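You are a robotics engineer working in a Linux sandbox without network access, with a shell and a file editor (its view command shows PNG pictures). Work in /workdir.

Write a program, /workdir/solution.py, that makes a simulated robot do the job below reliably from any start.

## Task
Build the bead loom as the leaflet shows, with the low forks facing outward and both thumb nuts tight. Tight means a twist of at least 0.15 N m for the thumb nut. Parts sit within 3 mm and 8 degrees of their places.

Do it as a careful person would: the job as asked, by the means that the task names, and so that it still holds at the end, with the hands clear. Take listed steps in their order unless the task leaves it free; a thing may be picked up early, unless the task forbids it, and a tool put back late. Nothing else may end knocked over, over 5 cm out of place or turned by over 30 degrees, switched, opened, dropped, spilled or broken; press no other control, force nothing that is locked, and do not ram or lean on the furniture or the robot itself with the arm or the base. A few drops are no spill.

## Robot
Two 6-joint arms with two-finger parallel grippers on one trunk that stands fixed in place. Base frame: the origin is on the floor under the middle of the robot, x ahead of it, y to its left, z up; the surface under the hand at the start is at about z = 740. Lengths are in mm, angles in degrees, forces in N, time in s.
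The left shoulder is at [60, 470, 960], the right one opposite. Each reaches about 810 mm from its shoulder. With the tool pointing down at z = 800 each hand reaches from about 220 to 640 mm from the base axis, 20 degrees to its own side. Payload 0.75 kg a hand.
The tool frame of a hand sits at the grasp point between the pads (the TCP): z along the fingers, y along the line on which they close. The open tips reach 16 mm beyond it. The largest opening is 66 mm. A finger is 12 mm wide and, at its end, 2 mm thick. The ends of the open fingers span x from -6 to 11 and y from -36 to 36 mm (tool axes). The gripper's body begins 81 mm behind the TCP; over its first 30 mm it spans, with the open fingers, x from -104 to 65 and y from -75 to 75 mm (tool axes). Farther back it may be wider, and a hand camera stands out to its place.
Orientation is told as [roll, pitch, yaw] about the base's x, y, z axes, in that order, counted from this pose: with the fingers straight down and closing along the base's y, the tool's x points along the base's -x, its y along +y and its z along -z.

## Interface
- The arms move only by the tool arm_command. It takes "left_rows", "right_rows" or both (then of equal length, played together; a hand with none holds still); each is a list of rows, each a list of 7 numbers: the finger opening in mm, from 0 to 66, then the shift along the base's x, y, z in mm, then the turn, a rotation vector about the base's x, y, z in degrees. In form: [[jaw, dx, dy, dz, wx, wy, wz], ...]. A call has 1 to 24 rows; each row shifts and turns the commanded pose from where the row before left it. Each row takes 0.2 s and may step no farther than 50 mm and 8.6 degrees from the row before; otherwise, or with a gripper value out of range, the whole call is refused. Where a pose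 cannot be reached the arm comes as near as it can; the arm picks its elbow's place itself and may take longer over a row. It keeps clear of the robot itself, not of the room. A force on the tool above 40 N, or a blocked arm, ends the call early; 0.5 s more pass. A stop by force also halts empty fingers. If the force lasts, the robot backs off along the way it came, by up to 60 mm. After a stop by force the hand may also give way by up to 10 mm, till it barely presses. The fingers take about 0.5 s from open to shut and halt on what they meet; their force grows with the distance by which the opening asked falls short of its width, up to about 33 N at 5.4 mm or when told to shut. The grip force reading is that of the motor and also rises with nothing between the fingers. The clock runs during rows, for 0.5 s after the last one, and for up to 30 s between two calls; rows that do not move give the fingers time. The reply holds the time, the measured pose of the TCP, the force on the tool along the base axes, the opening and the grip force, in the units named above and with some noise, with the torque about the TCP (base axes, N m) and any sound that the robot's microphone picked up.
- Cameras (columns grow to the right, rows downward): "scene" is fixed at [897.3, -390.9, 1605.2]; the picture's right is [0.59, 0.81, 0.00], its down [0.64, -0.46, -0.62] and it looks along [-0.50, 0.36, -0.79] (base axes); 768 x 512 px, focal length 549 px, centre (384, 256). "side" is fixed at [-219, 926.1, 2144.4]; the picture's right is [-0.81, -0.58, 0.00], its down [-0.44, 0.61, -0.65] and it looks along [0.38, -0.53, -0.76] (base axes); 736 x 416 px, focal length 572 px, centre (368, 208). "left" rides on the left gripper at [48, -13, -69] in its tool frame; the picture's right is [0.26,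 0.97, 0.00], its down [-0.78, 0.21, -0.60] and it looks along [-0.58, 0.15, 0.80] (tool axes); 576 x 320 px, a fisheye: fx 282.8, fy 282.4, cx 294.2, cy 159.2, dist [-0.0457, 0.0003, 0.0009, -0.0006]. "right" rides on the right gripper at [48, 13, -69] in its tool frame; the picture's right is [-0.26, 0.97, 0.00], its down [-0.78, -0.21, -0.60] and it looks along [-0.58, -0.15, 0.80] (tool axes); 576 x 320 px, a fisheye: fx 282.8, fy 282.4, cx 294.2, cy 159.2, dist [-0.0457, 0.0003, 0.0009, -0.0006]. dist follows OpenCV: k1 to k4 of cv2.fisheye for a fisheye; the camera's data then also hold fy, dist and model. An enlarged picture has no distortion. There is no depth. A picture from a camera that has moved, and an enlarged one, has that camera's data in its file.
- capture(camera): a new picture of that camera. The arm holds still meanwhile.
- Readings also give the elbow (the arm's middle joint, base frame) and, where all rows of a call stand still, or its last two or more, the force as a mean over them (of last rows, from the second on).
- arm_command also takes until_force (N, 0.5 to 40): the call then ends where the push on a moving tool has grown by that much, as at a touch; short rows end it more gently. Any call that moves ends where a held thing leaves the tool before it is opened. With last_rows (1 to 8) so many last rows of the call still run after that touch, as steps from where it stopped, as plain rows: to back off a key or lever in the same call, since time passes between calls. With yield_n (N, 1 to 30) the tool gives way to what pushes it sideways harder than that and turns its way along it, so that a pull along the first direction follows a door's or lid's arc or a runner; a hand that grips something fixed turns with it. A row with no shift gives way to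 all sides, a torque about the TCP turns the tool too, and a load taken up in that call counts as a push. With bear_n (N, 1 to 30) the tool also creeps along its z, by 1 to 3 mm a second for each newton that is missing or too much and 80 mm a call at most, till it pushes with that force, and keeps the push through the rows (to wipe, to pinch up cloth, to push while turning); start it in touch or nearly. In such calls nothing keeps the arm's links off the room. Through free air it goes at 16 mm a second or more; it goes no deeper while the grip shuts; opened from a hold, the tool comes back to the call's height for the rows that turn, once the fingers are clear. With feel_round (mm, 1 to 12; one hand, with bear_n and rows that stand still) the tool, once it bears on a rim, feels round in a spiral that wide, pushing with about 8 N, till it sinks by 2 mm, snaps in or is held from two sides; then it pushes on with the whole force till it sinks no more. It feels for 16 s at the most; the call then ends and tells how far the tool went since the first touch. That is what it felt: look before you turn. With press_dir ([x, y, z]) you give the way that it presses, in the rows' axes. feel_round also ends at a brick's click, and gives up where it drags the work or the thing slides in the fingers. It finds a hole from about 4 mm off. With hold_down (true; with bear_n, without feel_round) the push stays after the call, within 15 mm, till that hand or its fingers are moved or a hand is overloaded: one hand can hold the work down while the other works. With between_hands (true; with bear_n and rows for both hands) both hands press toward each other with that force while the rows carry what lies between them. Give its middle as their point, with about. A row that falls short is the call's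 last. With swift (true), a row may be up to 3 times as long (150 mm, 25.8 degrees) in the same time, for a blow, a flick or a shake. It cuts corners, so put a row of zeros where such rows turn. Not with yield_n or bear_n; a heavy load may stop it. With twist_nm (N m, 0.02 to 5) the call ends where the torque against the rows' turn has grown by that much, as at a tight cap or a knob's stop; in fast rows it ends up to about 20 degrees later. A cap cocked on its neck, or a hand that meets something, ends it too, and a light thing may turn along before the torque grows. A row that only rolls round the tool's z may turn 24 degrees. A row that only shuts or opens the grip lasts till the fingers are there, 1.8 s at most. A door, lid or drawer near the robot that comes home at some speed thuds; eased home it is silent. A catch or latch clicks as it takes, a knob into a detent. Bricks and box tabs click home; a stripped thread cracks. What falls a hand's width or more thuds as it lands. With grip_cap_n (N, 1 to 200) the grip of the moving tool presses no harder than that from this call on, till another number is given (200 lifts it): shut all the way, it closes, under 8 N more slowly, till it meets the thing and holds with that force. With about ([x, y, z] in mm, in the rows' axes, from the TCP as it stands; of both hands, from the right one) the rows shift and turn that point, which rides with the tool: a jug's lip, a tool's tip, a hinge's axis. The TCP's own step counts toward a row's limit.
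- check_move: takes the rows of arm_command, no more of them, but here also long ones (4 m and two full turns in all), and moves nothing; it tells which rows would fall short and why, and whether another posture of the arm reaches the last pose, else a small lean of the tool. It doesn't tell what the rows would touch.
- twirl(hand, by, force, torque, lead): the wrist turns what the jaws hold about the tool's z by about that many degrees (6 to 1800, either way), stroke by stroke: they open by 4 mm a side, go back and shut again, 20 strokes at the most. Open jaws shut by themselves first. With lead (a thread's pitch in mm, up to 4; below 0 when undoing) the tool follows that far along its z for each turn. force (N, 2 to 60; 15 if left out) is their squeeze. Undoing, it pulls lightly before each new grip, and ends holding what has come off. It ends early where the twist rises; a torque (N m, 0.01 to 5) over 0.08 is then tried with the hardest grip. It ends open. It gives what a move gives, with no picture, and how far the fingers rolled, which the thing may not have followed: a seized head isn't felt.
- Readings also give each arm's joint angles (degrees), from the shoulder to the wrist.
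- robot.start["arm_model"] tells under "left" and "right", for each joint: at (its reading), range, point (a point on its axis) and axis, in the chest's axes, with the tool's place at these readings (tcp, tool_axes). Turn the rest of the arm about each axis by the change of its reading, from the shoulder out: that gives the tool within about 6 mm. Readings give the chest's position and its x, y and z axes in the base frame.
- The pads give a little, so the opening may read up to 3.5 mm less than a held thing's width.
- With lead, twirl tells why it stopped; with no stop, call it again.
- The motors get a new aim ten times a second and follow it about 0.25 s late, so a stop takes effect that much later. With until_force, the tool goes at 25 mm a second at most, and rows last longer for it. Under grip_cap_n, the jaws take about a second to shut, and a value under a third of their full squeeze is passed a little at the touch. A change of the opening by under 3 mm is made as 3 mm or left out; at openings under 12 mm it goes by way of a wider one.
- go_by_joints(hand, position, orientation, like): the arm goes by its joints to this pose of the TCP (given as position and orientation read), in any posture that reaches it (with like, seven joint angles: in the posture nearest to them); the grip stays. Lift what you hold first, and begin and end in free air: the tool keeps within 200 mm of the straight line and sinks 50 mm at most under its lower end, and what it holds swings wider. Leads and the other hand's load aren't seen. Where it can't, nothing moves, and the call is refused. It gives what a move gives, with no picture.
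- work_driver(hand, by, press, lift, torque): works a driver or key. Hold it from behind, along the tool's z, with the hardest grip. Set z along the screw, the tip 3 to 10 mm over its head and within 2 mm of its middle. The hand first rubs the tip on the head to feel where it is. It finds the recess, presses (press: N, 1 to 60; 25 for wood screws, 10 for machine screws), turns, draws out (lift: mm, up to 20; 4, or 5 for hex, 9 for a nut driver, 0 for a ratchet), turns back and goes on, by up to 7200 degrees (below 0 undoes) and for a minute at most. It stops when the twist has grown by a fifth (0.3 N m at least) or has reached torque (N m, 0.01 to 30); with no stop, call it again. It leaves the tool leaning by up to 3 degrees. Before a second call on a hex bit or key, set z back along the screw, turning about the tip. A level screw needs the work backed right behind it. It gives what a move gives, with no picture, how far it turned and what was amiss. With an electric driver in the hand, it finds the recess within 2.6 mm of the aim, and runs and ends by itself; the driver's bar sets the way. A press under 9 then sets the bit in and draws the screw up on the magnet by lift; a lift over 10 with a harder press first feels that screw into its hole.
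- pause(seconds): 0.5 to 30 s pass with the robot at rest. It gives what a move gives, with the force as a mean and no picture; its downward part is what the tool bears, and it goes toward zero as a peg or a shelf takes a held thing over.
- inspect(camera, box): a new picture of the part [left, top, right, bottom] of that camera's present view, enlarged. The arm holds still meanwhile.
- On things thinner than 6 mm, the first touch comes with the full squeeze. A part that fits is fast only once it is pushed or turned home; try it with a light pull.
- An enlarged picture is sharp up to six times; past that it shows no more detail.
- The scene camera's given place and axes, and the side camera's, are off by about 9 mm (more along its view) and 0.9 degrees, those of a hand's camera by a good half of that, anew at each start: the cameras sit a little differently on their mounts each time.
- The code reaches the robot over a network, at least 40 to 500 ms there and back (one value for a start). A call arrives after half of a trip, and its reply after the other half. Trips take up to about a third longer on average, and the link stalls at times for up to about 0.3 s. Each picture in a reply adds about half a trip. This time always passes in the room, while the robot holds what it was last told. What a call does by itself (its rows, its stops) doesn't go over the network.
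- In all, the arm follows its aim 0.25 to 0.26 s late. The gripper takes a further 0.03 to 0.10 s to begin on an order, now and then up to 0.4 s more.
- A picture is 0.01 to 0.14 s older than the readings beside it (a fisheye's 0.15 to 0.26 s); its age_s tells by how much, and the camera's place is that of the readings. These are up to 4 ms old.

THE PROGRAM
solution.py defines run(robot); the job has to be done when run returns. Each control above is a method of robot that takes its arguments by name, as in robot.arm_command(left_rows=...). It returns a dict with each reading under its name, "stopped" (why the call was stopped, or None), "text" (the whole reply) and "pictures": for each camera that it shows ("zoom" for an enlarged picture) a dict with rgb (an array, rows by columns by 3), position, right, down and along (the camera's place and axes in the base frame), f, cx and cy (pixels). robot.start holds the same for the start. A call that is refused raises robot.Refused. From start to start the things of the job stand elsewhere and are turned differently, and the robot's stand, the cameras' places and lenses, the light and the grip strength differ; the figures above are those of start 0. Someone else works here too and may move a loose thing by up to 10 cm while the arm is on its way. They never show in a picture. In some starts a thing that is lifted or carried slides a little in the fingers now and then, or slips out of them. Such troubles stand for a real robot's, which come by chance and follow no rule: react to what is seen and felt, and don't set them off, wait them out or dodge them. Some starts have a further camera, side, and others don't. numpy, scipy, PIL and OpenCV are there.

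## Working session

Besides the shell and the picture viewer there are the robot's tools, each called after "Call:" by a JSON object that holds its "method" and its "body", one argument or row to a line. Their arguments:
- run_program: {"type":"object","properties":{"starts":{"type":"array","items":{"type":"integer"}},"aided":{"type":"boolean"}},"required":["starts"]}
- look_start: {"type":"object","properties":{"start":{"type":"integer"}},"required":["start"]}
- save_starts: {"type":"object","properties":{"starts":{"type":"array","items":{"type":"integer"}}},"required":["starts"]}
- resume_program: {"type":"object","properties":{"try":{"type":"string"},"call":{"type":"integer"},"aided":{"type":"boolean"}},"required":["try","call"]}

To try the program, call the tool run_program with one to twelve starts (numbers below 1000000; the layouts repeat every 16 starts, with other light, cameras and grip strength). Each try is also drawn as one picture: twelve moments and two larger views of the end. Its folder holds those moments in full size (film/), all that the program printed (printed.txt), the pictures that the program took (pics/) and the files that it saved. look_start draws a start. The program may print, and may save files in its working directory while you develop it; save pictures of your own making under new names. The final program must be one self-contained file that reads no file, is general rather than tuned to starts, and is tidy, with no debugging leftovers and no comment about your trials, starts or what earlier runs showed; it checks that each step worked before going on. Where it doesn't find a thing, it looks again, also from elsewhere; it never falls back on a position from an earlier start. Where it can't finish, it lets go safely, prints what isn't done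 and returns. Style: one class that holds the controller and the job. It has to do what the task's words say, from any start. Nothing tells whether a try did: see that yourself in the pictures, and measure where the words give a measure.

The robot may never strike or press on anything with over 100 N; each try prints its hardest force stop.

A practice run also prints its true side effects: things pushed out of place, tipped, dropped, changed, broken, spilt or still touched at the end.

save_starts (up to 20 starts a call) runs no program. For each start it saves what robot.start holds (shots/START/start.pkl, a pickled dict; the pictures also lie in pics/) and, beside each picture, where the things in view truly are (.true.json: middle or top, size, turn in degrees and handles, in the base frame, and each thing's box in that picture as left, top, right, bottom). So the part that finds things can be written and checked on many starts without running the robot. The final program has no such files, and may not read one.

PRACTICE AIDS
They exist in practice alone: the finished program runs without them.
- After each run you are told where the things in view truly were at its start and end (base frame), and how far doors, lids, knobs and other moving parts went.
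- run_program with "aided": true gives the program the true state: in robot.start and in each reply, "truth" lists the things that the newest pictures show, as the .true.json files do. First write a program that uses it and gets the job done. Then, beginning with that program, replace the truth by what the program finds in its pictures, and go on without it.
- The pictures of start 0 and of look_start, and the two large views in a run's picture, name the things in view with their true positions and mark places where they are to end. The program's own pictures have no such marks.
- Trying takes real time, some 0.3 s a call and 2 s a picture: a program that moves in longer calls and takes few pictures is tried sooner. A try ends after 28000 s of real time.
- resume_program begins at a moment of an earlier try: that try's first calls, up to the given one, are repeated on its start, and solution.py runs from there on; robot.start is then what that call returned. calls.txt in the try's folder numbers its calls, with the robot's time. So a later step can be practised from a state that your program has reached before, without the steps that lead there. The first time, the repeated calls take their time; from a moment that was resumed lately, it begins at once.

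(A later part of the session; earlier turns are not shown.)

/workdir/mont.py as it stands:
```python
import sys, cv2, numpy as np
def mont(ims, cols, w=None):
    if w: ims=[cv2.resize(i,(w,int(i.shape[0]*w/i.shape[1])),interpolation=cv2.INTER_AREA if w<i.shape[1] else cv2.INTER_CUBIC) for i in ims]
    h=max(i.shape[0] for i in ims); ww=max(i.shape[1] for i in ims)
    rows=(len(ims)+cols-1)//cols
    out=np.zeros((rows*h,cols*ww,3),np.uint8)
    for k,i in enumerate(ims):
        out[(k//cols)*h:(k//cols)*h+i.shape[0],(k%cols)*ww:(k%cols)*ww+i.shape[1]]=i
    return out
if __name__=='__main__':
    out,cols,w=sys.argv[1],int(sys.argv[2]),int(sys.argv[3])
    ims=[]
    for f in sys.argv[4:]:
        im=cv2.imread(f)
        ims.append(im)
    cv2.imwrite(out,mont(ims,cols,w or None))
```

View /workdir/v/a.png

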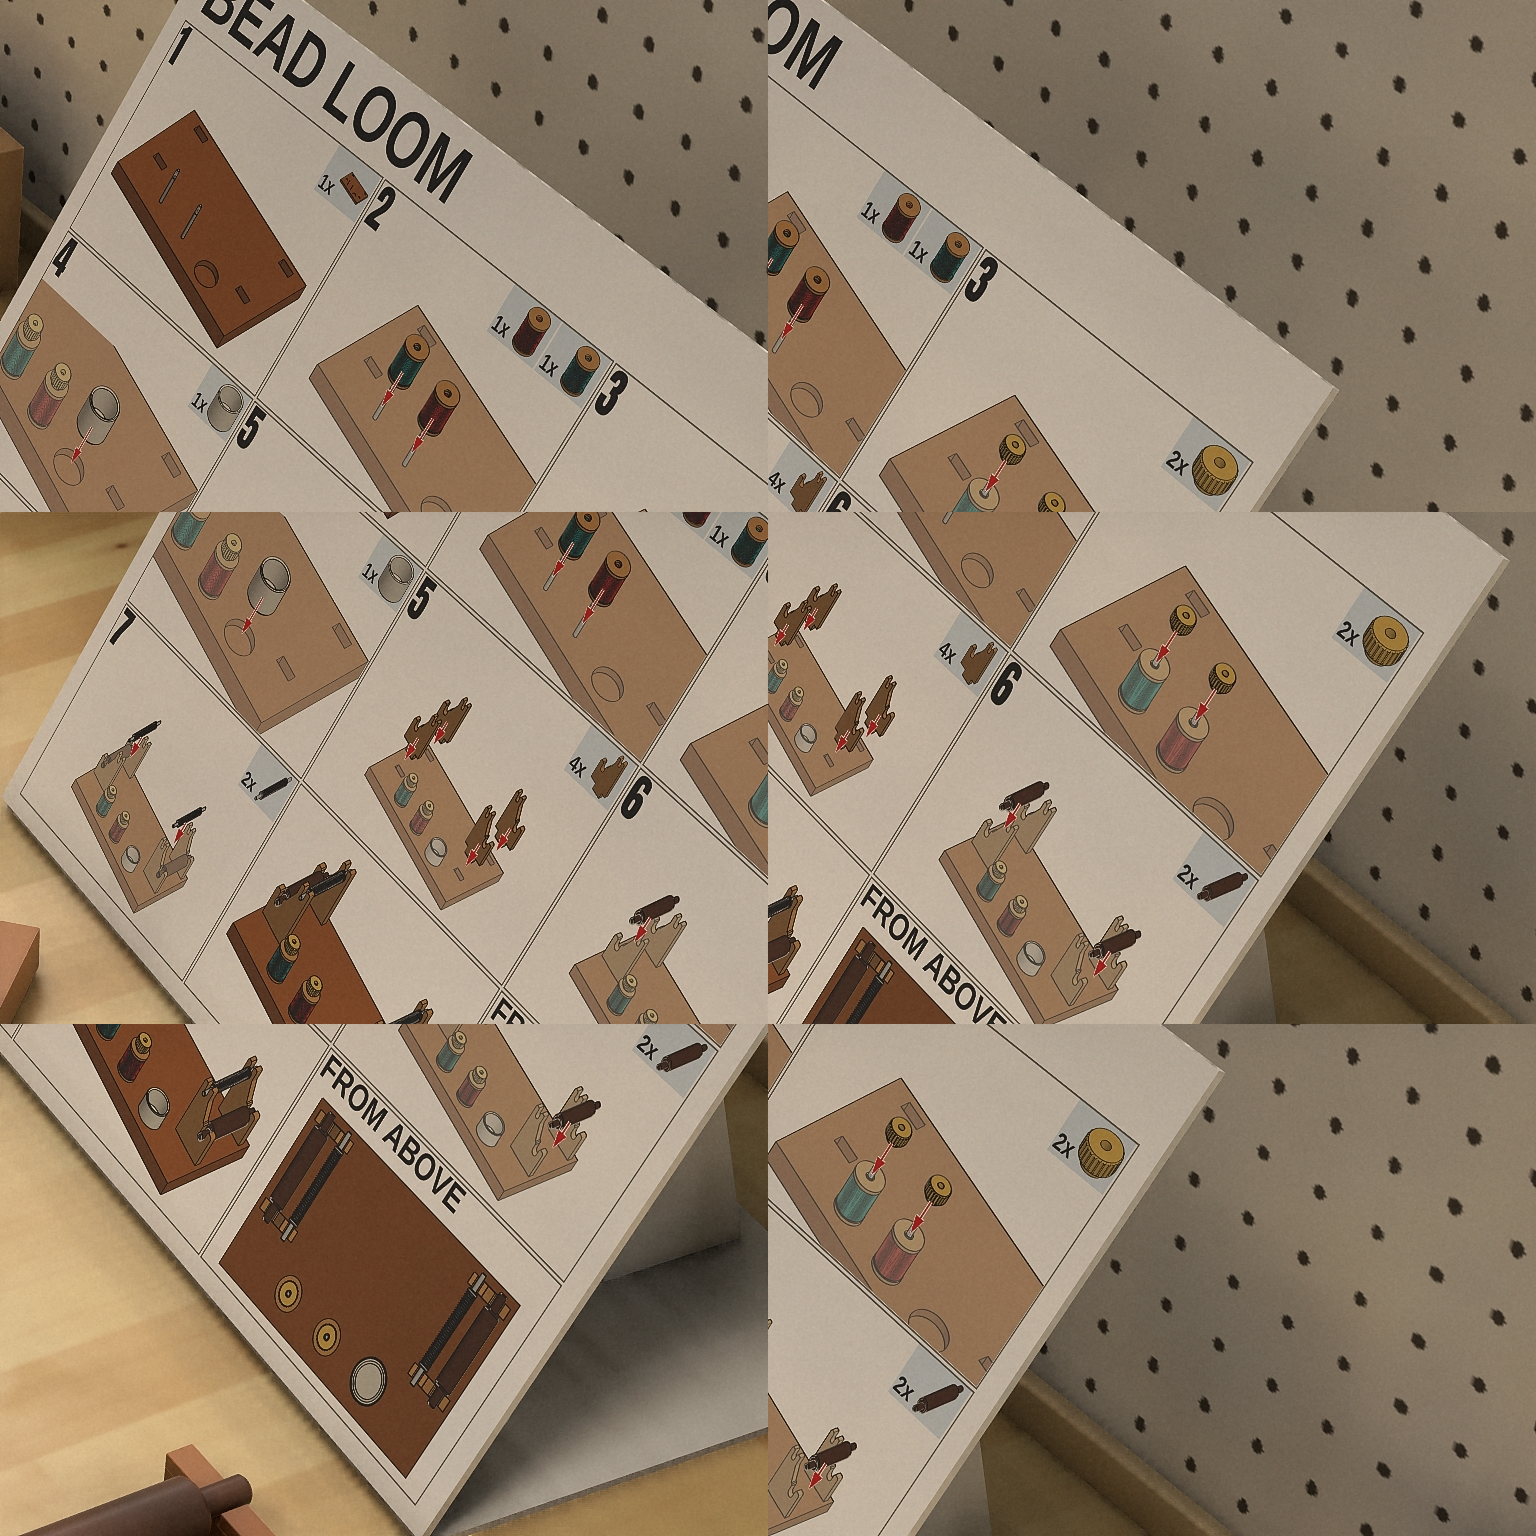

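View /workdir/v/b.png

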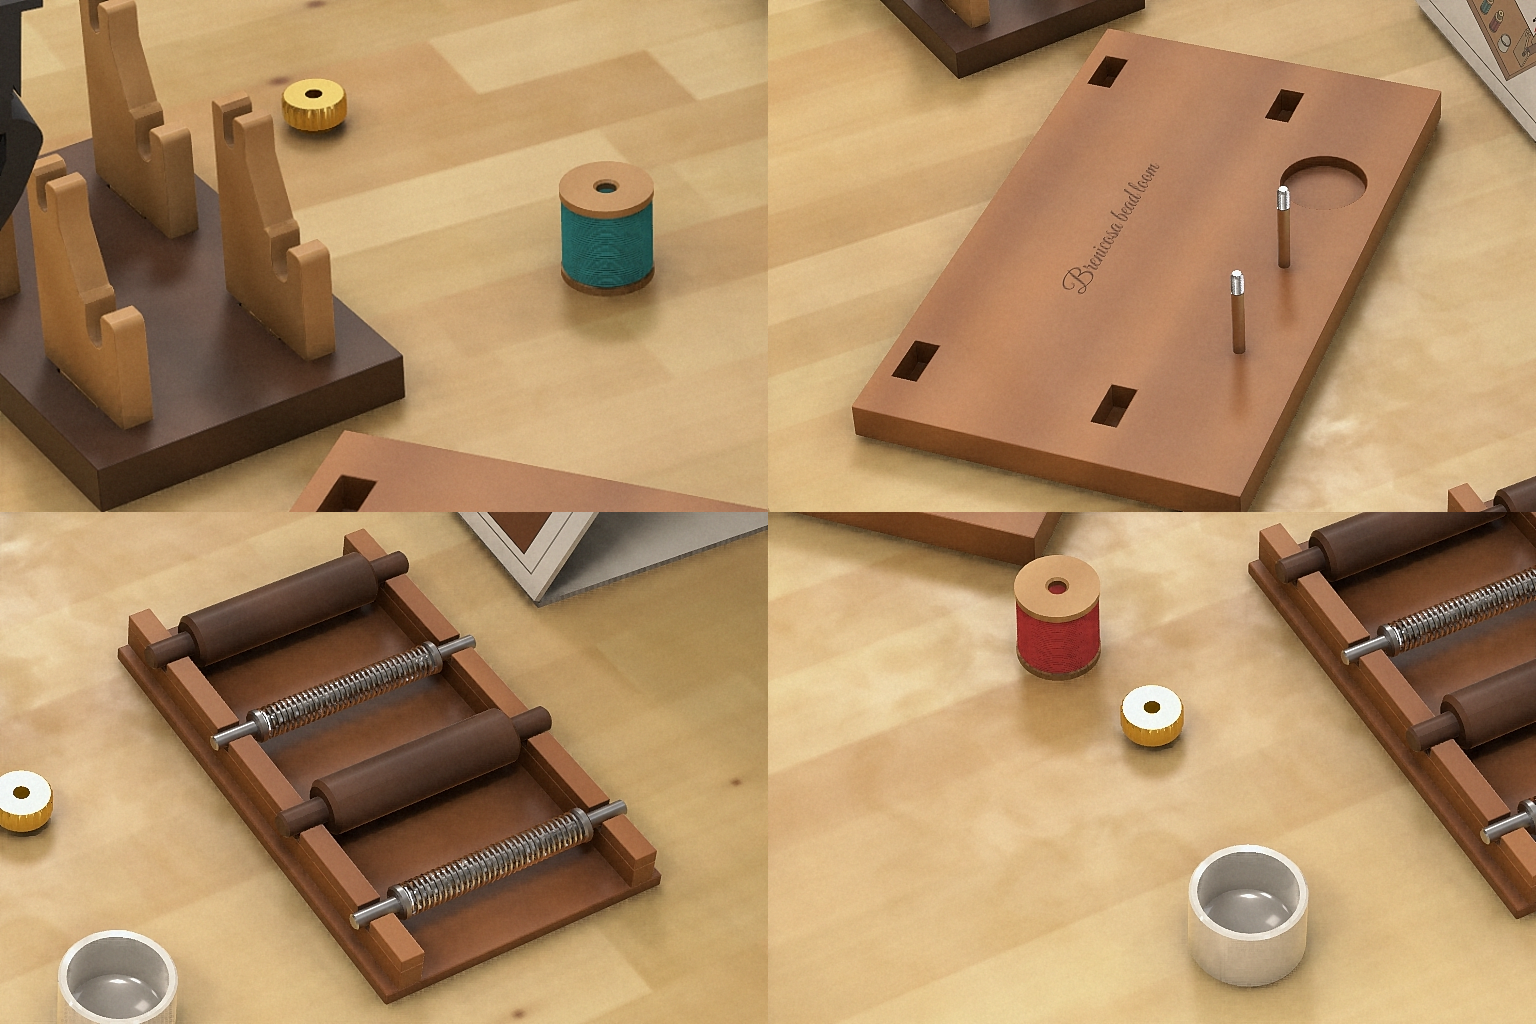

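```bash
cd /workdir; cat > solution.py <<'E'
import numpy as np, time, os, pickle
from scipy.spatial.transform import Rotation as Rot
R0=np.diag([-1.,1,-1])
def pose(r,h): return np.array(r[h+'_position']), Rot.from_euler('xyz',r[h+'_orientation'],degrees=True).as_matrix()@R0
def run(robot):
    print(os.getcwd(), os.listdir('.'), os.path.exists('/workdir/mont.py'), os.cpu_count())
    st=robot.start
    print(st['truth'][:3])
    cmd={h:list(pose(st,h)) for h in ('left','right')}
    def go(h,p,R,jaw=66,still=0,**kw):
        p0,Rc=cmd[h]; d=np.array(p)-p0; w=Rot.from_matrix(R@Rc.T).as_rotvec(degrees=True)
        n=int(max(1,np.ceil(np.linalg.norm(d)/40),np.ceil(np.linalg.norm(w)/8)))
        rows=[[jaw,*(d/n),*(w/n)] for _ in range(n)]+[[jaw,0,0,0,0,0,0]]*still
        t=time.time()
        r=robot.arm_command(**{h+'_rows':[[float(x) for x in q] for q in rows]},**kw)
        cmd[h]=[np.array(p,float),R]
        pm,Rm=pose(r,h)
        print(h,'t',r['t'],'cmd',np.round(p,1),'err',np.round(pm-p,1),np.round(Rot.from_matrix(Rm@R.T).as_rotvec(degrees=True),1),'F',r[h+'_force'],r['stopped'],list(r.get('pictures',{})),round(time.time()-t,2))
        return r
    r=go('right',[400,-100,900],R0); print(r['text']); print(list(r))
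    r=go('right',[400,-100,900],R0,still=3)
    for k in range(6): go('right',[400+k+1,-100,900],R0)
    for k in range(6): go('right',[405-k,-100,900],R0)
    for k in range(6): go('right',[400,-100+k+1,900],R0)
    for k in range(6): go('right',[400,-95-k,900],R0)
    for k in range(6): go('right',[400,-100,900-k-1],R0)
    for k in range(6): go('right',[400,-100,895+k],R0)
    r=robot.capture(camera='right'); print(r['text'])
    r=robot.inspect(camera='right',box=[200,100,392,228]); print(r['text']); print({k:(v if k!='rgb' else v.shape) for k,v in r['pictures']['zoom'].items()})
    r=robot.inspect(camera='right',box=[0,0,576,320]); print({k:(v if k!='rgb' else v.shape) for k,v in r['pictures']['zoom'].items()})
    r=robot.inspect(camera='right',box=[100,0,250,100]); print({k:(v if k!='rgb' else v.shape) for k,v in r['pictures']['zoom'].items()})
    print(robot.check_move(right_rows=[[66,150,100,-100,0,0,0]])['text'])
    pickle.dump(1,open('x.pkl','wb'))
E
```

```text
(no output)
```

Call:
{"method": "run_program", "body": {
  "starts": [0],
  "aided": true
}}

```text
start 0: the program ran to its end; ended at 32 s after 43 calls; force stops 0; side effects: none; picture: runs/003_start0/film.png
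truly, at the start (base frame, mm): loom base middle [461.0, -3.0, 773.0], turned 83.0 degrees; loom upright middle [519.0, 392.0, 790.0], turned -61.0 degrees; loom upright middle [457.0, 357.0, 790.0], turned -61.0 degrees; loom upright middle [566.0, 308.0, 790.0], turned -61.0 degrees; loom upright middle [503.0, 273.0, 790.0], turned -61.0 degrees; warp roller middle [518.0, -222.0, 761.0], turned -90.0 degrees; spring bar middle [518.0, -273.0, 759.0], turned -90.0 degrees; warp roller middle [518.0, -322.0, 761.0], turned -90.0 degrees; spring bar middle [518.0, -373.0, 759.0], turned -90.0 degrees; teal thread spool middle [373.0, 280.0, 758.0], turned 102.0 degrees; red thread spool middle [341.0, -236.0, 758.0], turned 41.0 degrees; bead cup middle [348.0, -462.0, 754.0], turned -54.0 degrees; thumb nut middle [357.0, 335.0, 746.0], turned 87.0 degrees; thumb nut middle [310.0, -163.0, 746.0], turned -71.0 degrees; parts block middle [509.0, 336.0, 749.0], turned -61.0 degrees; bar cradle middle [518.0, -298.0, 751.0], turned -90.0 degrees
truly, at the end (base frame, mm): loom base middle [461.0, -3.0, 773.0], turned 83.0 degrees; loom upright middle [519.0, 392.0, 790.0], turned -61.0 degrees; loom upright middle [457.0, 357.0, 790.0], turned -61.0 degrees; loom upright middle [566.0, 308.0, 790.0], turned -61.0 degrees; loom upright middle [503.0, 273.0, 790.0], turned -61.0 degrees; warp roller middle [518.0, -222.0, 761.0], turned -90.0 degrees; spring bar middle [518.0, -273.0, 759.0], turned -90.0 degrees; warp roller middle [518.0, -322.0, 761.0], turned -90.0 degrees; spring bar middle [518.0, -373.0, 759.0], turned -90.0 degrees; teal thread spool middle [373.0, 280.0, 758.0], turned 102.0 degrees; red thread spool middle [341.0, -236.0, 758.0], turned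 41.0 degrees; bead cup middle [348.0, -462.0, 754.0], turned -54.0 degrees; thumb nut middle [357.0, 335.0, 746.0], turned 87.0 degrees; thumb nut middle [310.0, -163.0, 746.0], turned -71.0 degrees; bar cradle middle [518.0, -298.0, 751.0], turned -90.0 degrees; parts block middle [509.0, 336.0, 749.0], turned -61.0 degrees
2 cmd [400 -98 900] err [-0.5 -1.   1.6] [0.3 0.  0. ] F [3.4, 3.3, 2.3] None [] 0.16
right t 21.0 cmd [400 -99 900] err [-1.6 -1.1 -0.5] [ 0.1  0.2 -0. ] F [4.6, 4.9, 0.6] None [] 0.16
right t 21.8 cmd [ 400 -100  900] err [-2.  -0.8 -1.5] [0.  0.3 0. ] F [5.2, 4.9, 1.3] None [] 0.17
right t 22.6 cmd [ 400 -100  899] err [-2.6 -1.3 -2.3] [-0.1  0.4  0. ] F [5.8, 6.1, 0.6] None [] 0.25
right t 23.4 cmd [ 400 -100  898] err [-2.5 -1.2 -1.3] [0.  0.3 0. ] F [4.8, 5.0, 1.2] None [] 0.17
right t 24.1 cmd [ 400 -100  897] err [-2.3 -1.  -0.6] [0.  0.3 0. ] F [4.7, 4.8, 0.7] None [] 0.17
right t 24.9 cmd [ 400 -100  896] err [-2.1 -0.8  0.2] [ 0.1  0.2 -0. ] F [3.7, 5.6, 1.0] None [] 0.17
right t 25.7 cmd [ 400 -100  895] err [-1.9 -0.6  1.4] [ 0.2  0.1 -0. ] F [3.1, 4.3, 1.0] None [] 0.16
right t 26.5 cmd [ 400 -100  894] err [-2.4 -1.1  1.2] [ 0.1  0.2 -0. ] F [3.9, 4.3, 1.3] None [] 0.16
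right t 27.3 cmd [ 400 -100  895] err [-2.4 -1.2  0.2] [ 0.1  0.2 -0. ] F [3.8, 3.6, 0.7] None [] 0.16
right t 28.1 cmd [ 400 -100  896] err [-2.5 -1.3 -0.9] [ 0.1  0.2 -0. ] F [0.7, 1.6, -0.5] None [] 0.25
right t 28.9 cmd [ 400 -100  897] err [-2.8 -1.6 -1.9] [0.  0.3 0. ] F [1.0, 0.2, -1.0] None [] 0.16
right t 29.6 cmd [ 400 -100  898] err [-2.6 -1.9 -2.8] [0.  0.3 0. ] F [1.6, 2.8, -0.4] None [] 0.16
right t 30.4 cmd [ 400 -100  899] err [-3.3 -2.5 -3.7] [-0.2  0.5  0. ] F [-1.6, -0.8, -2.0] None [] 0.17
right t 31.2 cmd [ 400 -100  900] err [-3.7 -2.9 -4.6] [-0.3  0.6  0. ] F [-2.3, -2.2, -3.0] None [] 0.16
taken
2.80 times; it has an f, cx and cy of its own
{'position': array([348.8, -89.6, 964.6]), 'right': array([ 0.2551,  0.9669, -0.0083]), 'down': array([ 0.7832, -0.2016,  0.5881]), 'along': array([ 0.567 , -0.1566, -0.8087]), 'f': 791.4, 'cx': 281.9, 'cy': 272.7, 'age_s': 0.215, 'rgb': (576, 576, 3)}
{'position': array([348.8, -89.6, 964.6]), 'right': array([ 0.2551,  0.9669, -0.0083]), 'down': array([ 0.7832, -0.2016,  0.5881]), 'along': array([ 0.567 , -0.1566, -0.8087]), 'f': 134.3, 'cx': 287.8, 'cy': 287.8, 'age_s': 0.225, 'rgb': (576, 576, 3)}
{'position': array([348.8, -89.6, 964.6]), 'right': array([ 0.2551,  0.9669, -0.0083]), 'down': array([ 0.7832, -0.2016,  0.5881]), 'along': array([ 0.567 , -0.1565, -0.8087]), 'f': 667.3, 'cx': 682.9, 'cy': 640.1, 'age_s': 0.244, 'rgb': (576, 576, 3)}
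right hand would fall short: row 1 (row 1: joint 2 at its end (1 is at the shoulder); short by 87.0 mm and 0.0 degrees; no clear posture reaches the last pose from here)
```

```bash
cd /workdir; d=$(ls -d runs/* | tail -1); cat $d/printed.txt; ls $d $d/pics
```

```text
/workdir/runs/003_start0 ['.link', 'solution.py', 'printed.txt', 'pics'] True 2
[{'name': 'loom base', 'centre': [461.0, -3.0, 773.0], 'size': [320.0, 190.0, 67.0], 'yaw': 83.0, 'tilt': 0, 'foot_top_z': [740.0, 807.0]}, {'name': 'loom upright', 'centre': [519.0, 392.0, 790.0], 'size': [56.0, 12.0, 92.0], 'yaw': -61.0, 'tilt': 0, 'foot_top_z': [744.0, 836.0]}, {'name': 'loom upright', 'centre': [457.0, 357.0, 790.0], 'size': [56.0, 12.0, 92.0], 'yaw': -61.0, 'tilt': 0, 'foot_top_z': [744.0, 836.0]}]
right t 1.5 cmd [ 400 -100  900] err [-1.  -0.2  7.2] [ 0.5 -0.3  0. ] F [0.0, 0.6, 2.9] None [] 0.32
t: 1.5
left_position: [418.5, 306.1, 1014.2]
left_orientation: [0.7, 1.1, -0.1]
left_force: [-0.7, -0.3, 0.2]
left_moment: [-0.05, 0.1, 0.01]
left_width: 66.0
left_grip_force: 0.1
left_joint angles: [24.6, 8.0, 0.0, 88.6, -0.1, 84.7, 24.5]
left_elbow: [152.0, 428.1, 1249.0]
right_position: [399.0, -100.2, 907.2]
right_orientation: [0.5, -0.3, 0.0]
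right_force: [0.0, 0.6, 2.9]
right_moment: [-0.12, 0.04, -0.08]
right_width: 66.0
right_grip_force: 0.0
right_joint angles: [47.4, 32.1, 0.0, 72.5, 0.2, 74.8, 47.3]
right_elbow: [201.9, -316.1, 1183.0]
right joints allow a turn about the tool's z of: [120.0, -220.0]
chest position: [-0.1, 0.0, 960.0]
chest axes: [[1.0, 0.0, 0.0], [0.0, 1.0, 0.0], [0.0, 0.0, 1.0]]
['stopped', 'text', 't', 'left_position', 'left_orientation', 'left_force', 'left_moment', 'left_width', 'left_grip_force', 'left_joint angles', 'left_elbow', 'right_position', 'right_orientation', 'right_force', 'right_moment', 'right_width', 'right_grip_force', 'right_joint angles', 'right_elbow', "right joints allow a turn about the tool's z of", 'chest position', 'chest axes', 'truth', 'pictures']
right t 2.9 cmd [ 400 -100  900] err [-0.7 -0.1  5.6] [ 0.6 -0.3  0. ] F [-0.7, 0.8, 2.6] None [] 0.25
right t 3.7 cmd [ 401 -100  900] err [-1.7 -0.2  5.3] [ 0.6 -0.3  0. ] F [-1.0, -0.8, 2.1] None [] 0.16
right t 4.5 cmd [ 402 -100  900] err [-2.7 -0.2  5.2] [ 0.6 -0.3  0. ] F [-0.8, -0.9, 2.8] None [] 0.16
right t 5.2 cmd [ 403 -100  900] err [-3.8 -0.2  3.7] [ 0.4 -0.1  0.1] F [-5.8, -5.1, 0.9] None [] 0.16
right t 6.0 cmd [ 404 -100  900] err [-4.8 -1.1  2.7] [0.2 0.1 0.1] F [-8.0, -7.7, -1.5] None [] 0.33
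right t 6.8 cmd [ 405 -100  900] err [-5.  -1.5  2.1] [0.2 0.1 0.1] F [-7.4, -6.5, -0.4] None [] 0.16
right t 7.6 cmd [ 406 -100  900] err [-5.1 -1.2  2.1] [0.2 0.1 0.1] F [-7.7, -7.3, 0.3] None [] 0.17
right t 8.4 cmd [ 405 -100  900] err [-4.  -1.2  2.2] [0.2 0.1 0.1] F [-5.3, -5.1, 0.0] None [] 0.16
right t 9.2 cmd [ 404 -100  900] err [-2.9 -1.1  2.1] [0.2 0.1 0.1] F [0.3, 1.1, 1.2] None [] 0.16
right t 9.9 cmd [ 403 -100  900] err [-1.8 -1.1  2.1] [0.2 0.1 0.1] F [0.1, 0.4, 2.6] None [] 0.16
right t 10.7 cmd [ 402 -100  900] err [-0.8 -1.   1.2] [0.3 0.  0.1] F [4.2, 3.4, 2.8] None [] 0.17
right t 11.5 cmd [ 401 -100  900] err [ 0.  -1.2  0.8] [0.2 0.1 0.1] F [3.2, 3.0, 0.6] None [] 0.25
right t 12.3 cmd [ 400 -100  900] err [-0.4 -2.6 -1.3] [-0.   0.3  0.1] F [5.1, 5.6, -0.1] None [] 0.17
right t 13.1 cmd [400 -99 900] err [-0.4 -3.5 -1.3] [-0.   0.3  0.1] F [0.6, 0.7, -0.4] None [] 0.16
right t 13.8 cmd [400 -98 900] err [-0.5 -4.6 -1.3] [-0.1  0.3  0.1] F [-2.5, -4.5, -1.4] None [] 0.17
right t 14.6 cmd [400 -97 900] err [-0.7 -5.4 -0.9] [-0.1  0.4  0. ] F [-4.4, -6.3, -1.9] None [] 0.17
right t 15.5 cmd [400 -96 900] err [-0.9 -6.  -0.6] [0.  0.3 0. ] F [-4.8, -6.8, -1.4] None [] 0.18
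right t 16.3 cmd [400 -95 900] err [-0.5 -5.2  1.6] [ 0.1  0.2 -0. ] F [-6.2, -6.8, -1.5] None [] 0.16
right t 17.1 cmd [400 -94 900] err [-0.5 -5.5  2.4] [ 0.2  0.1 -0. ] F [-6.9, -8.7, -1.0] None [] 0.25
right t 17.9 cmd [400 -95 900] err [-0.5 -4.3  2.4] [ 0.2  0.1 -0. ] F [-6.6, -7.7, -0.7] None [] 0.18
right t 18.6 cmd [400 -96 900] err [-0.5 -3.3  2.5] [ 0.2  0.1 -0. ] F [-2.0, -3.9, 0.7] None [] 0.17
right t 19.4 cmd [400 -97 900] err [-0.3 -2.   2.4] [0.3 0.  0. ] F [2.1, 1.9, 1.2] None [] 0.18
right t 20.2 cmd [400 -98 900] err [-0.5 -1.   1.6] [0.3 0.  0. ] F [3.4, 3.3, 2.3] None [] 0.16
right t 21.0 cmd [400 -99 900] err [-1.6 -1.1 -0.5] [ 0.1  0.2 -0. ] F [4.6, 4.9, 0.6] None [] 0.16
right t 21.8 cmd [ 400 -100  900] err [-2.  -0.8 -1.5] [0.  0.3 0. ] F [5.2, 4.9, 1.3] None [] 0.17
right t 22.6 cmd [ 400 -100  899] err [-2.6 -1.3 -2.3] [-0.1  0.4  0. ] F [5.8, 6.1, 0.6] None [] 0.25
right t 23.4 cmd [ 400 -100  898] err [-2.5 -1.2 -1.3] [0.  0.3 0. ] F [4.8, 5.0, 1.2] None [] 0.17
right t 24.1 cmd [ 400 -100  897] err [-2.3 -1.  -0.6] [0.  0.3 0. ] F [4.7, 4.8, 0.7] None [] 0.17
right t 24.9 cmd [ 400 -100  896] err [-2.1 -0.8  0.2] [ 0.1  0.2 -0. ] F [3.7, 5.6, 1.0] None [] 0.17
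right t 25.7 cmd [ 400 -100  895] err [-1.9 -0.6  1.4] [ 0.2  0.1 -0. ] F [3.1, 4.3, 1.0] None [] 0.16
right t 26.5 cmd [ 400 -100  894] err [-2.4 -1.1  1.2] [ 0.1  0.2 -0. ] F [3.9, 4.3, 1.3] None [] 0.16
right t 27.3 cmd [ 400 -100  895] err [-2.4 -1.2  0.2] [ 0.1  0.2 -0. ] F [3.8, 3.6, 0.7] None [] 0.16
right t 28.1 cmd [ 400 -100  896] err [-2.5 -1.3 -0.9] [ 0.1  0.2 -0. ] F [0.7, 1.6, -0.5] None [] 0.25
right t 28.9 cmd [ 400 -100  897] err [-2.8 -1.6 -1.9] [0.  0.3 0. ] F [1.0, 0.2, -1.0] None [] 0.16
right t 29.6 cmd [ 400 -100  898] err [-2.6 -1.9 -2.8] [0.  0.3 0. ] F [1.6, 2.8, -0.4] None [] 0.16
right t 30.4 cmd [ 400 -100  899] err [-3.3 -2.5 -3.7] [-0.2  0.5  0. ] F [-1.6, -0.8, -2.0] None [] 0.17
right t 31.2 cmd [ 400 -100  900] err [-3.7 -2.9 -4.6] [-0.3  0.6  0. ] F [-2.3, -2.2, -3.0] None [] 0.16
taken
2.80 times; it has an f, cx and cy of its own
{'position': array([348.8, -89.6, 964.6]), 'right': array([ 0.2551,  0.9669, -0.0083]), 'down': array([ 0.7832, -0.2016,  0.5881]), 'along': array([ 0.567 , -0.1566, -0.8087]), 'f': 791.4, 'cx': 281.9, 'cy': 272.7, 'age_s': 0.215, 'rgb': (576, 576, 3)}
{'position': array([348.8, -89.6, 964.6]), 'right': array([ 0.2551,  0.9669, -0.0083]), 'down': array([ 0.7832, -0.2016,  0.5881]), 'along': array([ 0.567 , -0.1566, -0.8087]), 'f': 134.3, 'cx': 287.8, 'cy': 287.8, 'age_s': 0.225, 'rgb': (576, 576, 3)}
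{'position': array([348.8, -89.6, 964.6]), 'right': array([ 0.2551,  0.9669, -0.0083]), 'down': array([ 0.7832, -0.2016,  0.5881]), 'along': array([ 0.567 , -0.1565, -0.8087]), 'f': 667.3, 'cx': 682.9, 'cy': 640.1, 'age_s': 0.244, 'rgb': (576, 576, 3)}
right hand would fall short: row 1 (row 1: joint 2 at its end (1 is at the shoulder); short by 87.0 mm and 0.0 degrees; no clear posture reaches the last pose from here)
runs/003_start0:
calls.txt
film
film.png
pics
printed.txt
solution.py
x.pkl

runs/003_start0/pics:
000_left.json
000_left.png
000_right.json
000_right.png
000_scene.json
000_scene.png
000_side.json
000_side.png
044_right.json
044_right.png
045_zoom.json
045_zoom.png
046_zoom.json
046_zoom.png
047_zoom.json
047_zoom.png
```

```bash
cd /workdir; cat > lib.py <<'E'
import numpy as np, time, os, pickle
from scipy.spatial.transform import Rotation as Rot
R0=np.diag([-1.,1,-1])
def rv(w): return Rot.from_rotvec(w,degrees=True).as_matrix()
def lg(R): return Rot.from_matrix(R).as_rotvec(degrees=True)
def Rz(a): return rv([0,0,a])
def pose(r,h): return np.array(r[h+'_position']), Rot.from_euler('xyz',r[h+'_orientation'],degrees=True).as_matrix()@R0
IDX=[0,1,3,4,5,6]
class Kin:
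    def __init__(s,st,h):
        m=st['arm_model'][h]
        s.q0=np.array(m['at'])[IDX]; s.pt=np.array(m['point'])[IDX]+[0,0,960]; s.ax=np.array(m['axis'])[IDX]; s.ax/=np.linalg.norm(s.ax,axis=1)[:,None]
        s.p0=np.array(m['tcp'])+[0,0,960]; s.R0=Rot.from_matrix(np.array(m['tool_axes']).T).as_matrix()
    def fk(s,q,jac=False):
        R=np.eye(3); t=np.zeros(3); A=[];P=[]
        for a,p,d in zip(s.ax,s.pt,q-s.q0):
            A.append(R@a); P.append(R@p+t)
            Ri=rv(a*d); t=R@(p-Ri@p)+t; R=R@Ri
        p=R@s.p0+t
        if jac:
            A=np.array(A);P=np.array(P)
            return p,R@s.R0,np.vstack([np.cross(A,p-P).T*np.pi/180,A.T])
        return p,R@s.R0
    def ik(s,p,R,q):
        q=np.array(q,float)
        for i in range(50):
            pp,RR,J=s.fk(q,True)
            e=np.r_[p-pp,lg(R@RR.T)]
            dq=np.linalg.lstsq(J,e,rcond=None)[0]
            q+=dq*min(1,15/max(1e-9,abs(dq).max()))
            if abs(dq).max()<1e-4: break
        return q
class Dev:
    def __init__(s,robot):
        s.robot=robot; s.st=robot.start; s.r=s.st
        s.cmd={h:list(pose(s.st,h)) for h in ('left','right')}
        s.kin={h:Kin(s.st,h) for h in s.cmd}
        s.jaw={h:66 for h in s.cmd}
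        s.log=[]; s.f=open('log.txt','w'); s.npic=0
    def pr(s,*a): print(*a,file=s.f,flush=True)
    def go(s,h,p,R=None,jaw=None,still=0,step=40,**kw):
        if jaw is not None: s.jaw[h]=jaw
        jaw=s.jaw[h]
        p0,Rc=s.cmd[h]; R=Rc if R is None else R
        d=np.array(p)-p0; w=lg(R@Rc.T)
        n=int(max(1,np.ceil(np.linalg.norm(d)/step),np.ceil(np.linalg.norm(w)/8)))
        rows=[[jaw,*(d/n),*(w/n)] for _ in range(n)]+[[jaw,0,0,0,0,0,0]]*still
        while rows:
            r=s.robot.arm_command(**{h+'_rows':[[float(x) for x in q] for q in rows[:24]]},**kw); rows=rows[24:]
            if r['stopped']: break
        s.cmd[h]=[np.array(p,float),R]; s.r=r
        pm,Rm=pose(r,h)
        s.pr(h,'t',r['t'],'cmd',np.round(p,1),'err',np.round(pm-p,1),np.round(lg(Rm@R.T),1),'F',r[h+'_force'],'w',r[h+'_width'],r[h+'_grip_force'],r['stopped'],[l for l in r['text'].split('\n') if not l.startswith(('left','right','chest','t:'))])
        s.log.append(dict(h=h,cp=np.array(p,float),cR=R,r={k:v for k,v in r.items() if k!='pictures'}))
        return r
    def pic(s,cam,box=None,tag=''):
        r=s.robot.capture(camera=cam) if box is None else s.robot.inspect(camera=cam,box=[int(b) for b in box])
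        p=r['pictures'][cam if box is None else 'zoom']
        s.npic+=1
        pickle.dump(dict(pic=p,r=s.r,truth=r.get('truth'),cam=cam,tag=tag,box=box),open(f'p{s.npic:03d}.pkl','wb'))
        return p
    def truth(s,name): return [t for t in s.st['truth'] if name in t['name']]
    def save(s): pickle.dump(dict(log=s.log,st={k:v for k,v in s.st.items() if k!='pictures'}),open('log.pkl','wb'))
E
cat > solution.py <<'E'
import sys; sys.path.insert(0,'/workdir')
from lib import *
def run(robot):
    d=Dev(robot); h='right'; K=d.kin[h]
    d.go('left',[300,400,1000],R0)
    for P in ([400,-200,900],[450,-50,900]):
      d.go(h,P,Rz(30)@R0)
      q=K.ik(*d.cmd[h],K.q0)
      for amp in (2,):
        for k in list(np.linspace(0,amp,5))+list(np.linspace(amp,-amp,21))+list(np.linspace(-amp,amp,21)):
            d.go(h,*K.fk(q+k))
        for j in range(3): d.go(h,*K.fk(q+k),still=4)
    d.save()
    # drag test: middle stud
    b=d.truth('base')[0]
    d.go(h,[430,-80,900],Rz(30)@R0)
    d.pic(h); d.pic('scene',[300,200,540,380])
    # press on top with closed fingers and drag
    d.go(h,[440,-80,800],jaw=0)
    r=d.go(h,[440,-80,750],until_force=8,step=5); d.pr(r['text'])
    d.cmd[h]=list(pose(r,h))
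    r=robot.arm_command(right_rows=[[0,-5,-5,0,0,0,0]]*10,bear_n=15); d.pr(r['text'])
    r=robot.arm_command(right_rows=[[0,0,0,30,0,0,0]]*3); d.pr(r['text'])
    d.pic('scene',[300,200,540,380])
E
cat > last.sh <<'E'
ls -d /workdir/runs/* | tail -${1:-1} | head -1
E
chmod +x last.sh
```

```text
(no output)
```

Call:
{"method": "run_program", "body": {
  "starts": [0],
  "aided": true
}}

```text
start 0: the program ran to its end; ended at 98 s after 111 calls; force stops 0; side effects: none; picture: runs/004_start0/film.png
truly, at the start (base frame, mm): loom base middle [461.0, -3.0, 773.0], turned 83.0 degrees; loom upright middle [519.0, 392.0, 790.0], turned -61.0 degrees; loom upright middle [457.0, 357.0, 790.0], turned -61.0 degrees; loom upright middle [566.0, 308.0, 790.0], turned -61.0 degrees; loom upright middle [503.0, 273.0, 790.0], turned -61.0 degrees; warp roller middle [518.0, -222.0, 761.0], turned -90.0 degrees; spring bar middle [518.0, -273.0, 759.0], turned -90.0 degrees; warp roller middle [518.0, -322.0, 761.0], turned -90.0 degrees; spring bar middle [518.0, -373.0, 759.0], turned -90.0 degrees; teal thread spool middle [373.0, 280.0, 758.0], turned 102.0 degrees; red thread spool middle [341.0, -236.0, 758.0], turned 41.0 degrees; bead cup middle [348.0, -462.0, 754.0], turned -54.0 degrees; thumb nut middle [357.0, 335.0, 746.0], turned 87.0 degrees; thumb nut middle [310.0, -163.0, 746.0], turned -71.0 degrees; parts block middle [509.0, 336.0, 749.0], turned -61.0 degrees; bar cradle middle [518.0, -298.0, 751.0], turned -90.0 degrees
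truly, at the end (base frame, mm): loom base middle [459.0, -5.0, 773.0], turned 82.0 degrees; loom upright middle [519.0, 392.0, 790.0], turned -61.0 degrees; loom upright middle [457.0, 357.0, 790.0], turned -61.0 degrees; loom upright middle [566.0, 308.0, 790.0], turned -61.0 degrees; loom upright middle [503.0, 273.0, 790.0], turned -61.0 degrees; warp roller middle [518.0, -222.0, 761.0], turned -90.0 degrees; spring bar middle [518.0, -273.0, 759.0], turned -90.0 degrees; warp roller middle [518.0, -322.0, 761.0], turned -90.0 degrees; spring bar middle [518.0, -373.0, 759.0], turned -90.0 degrees; teal thread spool middle [373.0, 280.0, 758.0], turned 102.0 degrees; red thread spool middle [341.0, -236.0, 758.0], turned 41.0 degrees; bead cup middle [348.0, -462.0, 754.0], turned -54.0 degrees; thumb nut middle [357.0, 335.0, 746.0], turned 87.0 degrees; thumb nut middle [310.0, -163.0, 746.0], turned -71.0 degrees; bar cradle middle [518.0, -298.0, 751.0], turned -90.0 degrees; parts block middle [509.0, 336.0, 749.0], turned -61.0 degrees
```

```bash
cd /workdir; d=$(./last.sh); tail -62 $d/log.txt | grep -v -e ^left -e chest -e elbow -e joint; cat > an1.py <<'E'
import sys; from lib import *
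import matplotlib; matplotlib.use('Agg'); import matplotlib.pyplot as plt
L=pickle.load(open(sys.argv[1]+'/log.pkl','rb')); K=Kin(L['st'],'right')
A=[]
for l in L['log']:
    if l['h']!='right': continue
    qr=np.array(l['r']['right_joint angles'])[IDX]
    qc=K.ik(l['cp'],l['cR'],qr); qm=K.ik(*pose(l['r'],'right'),qr)
    A.append(np.r_[qc,qm,qr])
A=np.array(A); print(np.abs(A[:,6:12]-A[:,12:]).max(0))
fig,ax=plt.subplots(6,1,figsize=(12,12))
for j in range(6): ax[j].plot(A[:,j]-A[:,6+j],'.-'); ax[j].plot(A[:,j]-A[:,12+j],'r.',ms=3); ax[j].grid()
plt.tight_layout(); plt.savefig('v/a.png',dpi=80)
E
python3 an1.py $d
```

```text
right t 93.8 cmd [440 -80 750] err [-3.9 -1.1 26.9] [ 0.9  0.4 -0.1] F [-5.6, -6.1, 0.9] w 0.0 26.2 stopped in row 9 (right hand): the force on the tool changed by as much as was asked; the commanded pose now lies on the row's line, as far along as the tool got ["stopped in row 9 (right hand): the force on the tool changed by as much as was asked; the commanded pose now lies on the row's line, as far along as the tool got"]
t: 93.8
right_position: [436.1, -81.1, 776.9]
right_orientation: [1.0, -0.1, 29.9]
right_force: [-5.6, -6.1, 0.9]
right_moment: [0.02, -0.09, -0.06]
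right_width: 0.0
right_grip_force: 26.2
stopped in row 9 (right hand): the force on the tool changed by as much as was asked; the commanded pose now lies on the row's line, as far along as the tool got
t: 96.4
right_position: [404.0, -112.9, 777.3]
right_orientation: [2.5, -5.1, 29.6]
right_force: [9.7, 10.5, 16.8]
right_moment: [-0.14, 0.12, -0.09]
right_width: 0.0
right_grip_force: 25.5
t: 97.6
right_position: [384.9, -132.1, 829.6]
right_orientation: [1.0, 0.8, 30.0]
right_force: [0.7, 1.0, -4.9]
right_moment: [0.12, 0.0, 0.01]
right_width: 0.0
right_grip_force: 26.2Traceback (most recent call last):
  File "/workdir/an1.py", line 2, in <module>
    import matplotlib; matplotlib.use('Agg'); import matplotlib.pyplot as plt
    ^^^^^^^^^^^^^^^^^
ModuleNotFoundError: No module named 'matplotlib'
```

```bash
cd /workdir; cat > plot.py <<'E'
import cv2, numpy as np
COL=[(200,0,0),(0,0,220),(0,150,0),(0,140,220),(160,0,160),(0,0,0)]
def plot(series,W=1000,H=160,title='',xy=False,lines=True):
    im=np.full((H,W,3),255,np.uint8)
    ser=[(np.asarray(s[0]),np.asarray(s[1])) if xy else (np.arange(len(s)),np.asarray(s)) for s in series]
    X=np.concatenate([s[0] for s in ser]);Y=np.concatenate([s[1] for s in ser])
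    x0,x1,y0,y1=np.nanmin(X),np.nanmax(X),np.nanmin(Y),np.nanmax(Y)
    y1+=1e-9;x1+=1e-9
    fx=lambda x:int(50+(x-x0)/(x1-x0)*(W-60)); fy=lambda y:int(H-14-(y-y0)/(y1-y0)*(H-28))
    for y in np.linspace(y0,y1,5): cv2.line(im,(50,fy(y)),(W,fy(y)),(220,220,220)); cv2.putText(im,f'{y:.2f}',(0,fy(y)+4),0,.38,(0,0,0))
    for x in np.linspace(x0,x1,6): cv2.putText(im,f'{x:.1f}',(fx(x)-20,H-2),0,.35,(0,0,0))
    if y0<0<y1: cv2.line(im,(50,fy(0)),(W,fy(0)),(150,150,150))
    for (x,y),c in zip(ser,COL*5):
        pts=[(fx(a),fy(b)) for a,b in zip(x,y) if np.isfinite(b)]
        for p in pts: cv2.circle(im,p,2,c,-1)
        if lines:
            for p,q in zip(pts,pts[1:]): cv2.line(im,p,q,c)
    cv2.putText(im,title,(60,12),0,.45,(0,0,0))
    return im
E
cat > an1.py <<'E'
import sys; from lib import *; from plot import *
L=pickle.load(open(sys.argv[1]+'/log.pkl','rb')); K=Kin(L['st'],'right')
A=[]
for l in L['log']:
    if l['h']!='right': continue
    qr=np.array(l['r']['right_joint angles'])[IDX]
    qc=K.ik(l['cp'],l['cR'],qr); qm=K.ik(*pose(l['r'],'right'),qr)
    A.append(np.r_[qc,qm,qr])
A=np.array(A); print(np.abs(A[:,6:12]-A[:,12:]).max(0))
cv2.imwrite('v/a.png',np.vstack([plot([A[:,j]-A[:,6+j],A[:,j]-A[:,12+j]],title=f'j{j} cmd-meas') for j in range(6)]))
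E
python3 an1.py $(./last.sh)
```

```text
[0.08239477 0.18049525 0.31523762 0.08663754 0.1896055  0.12356325]
```

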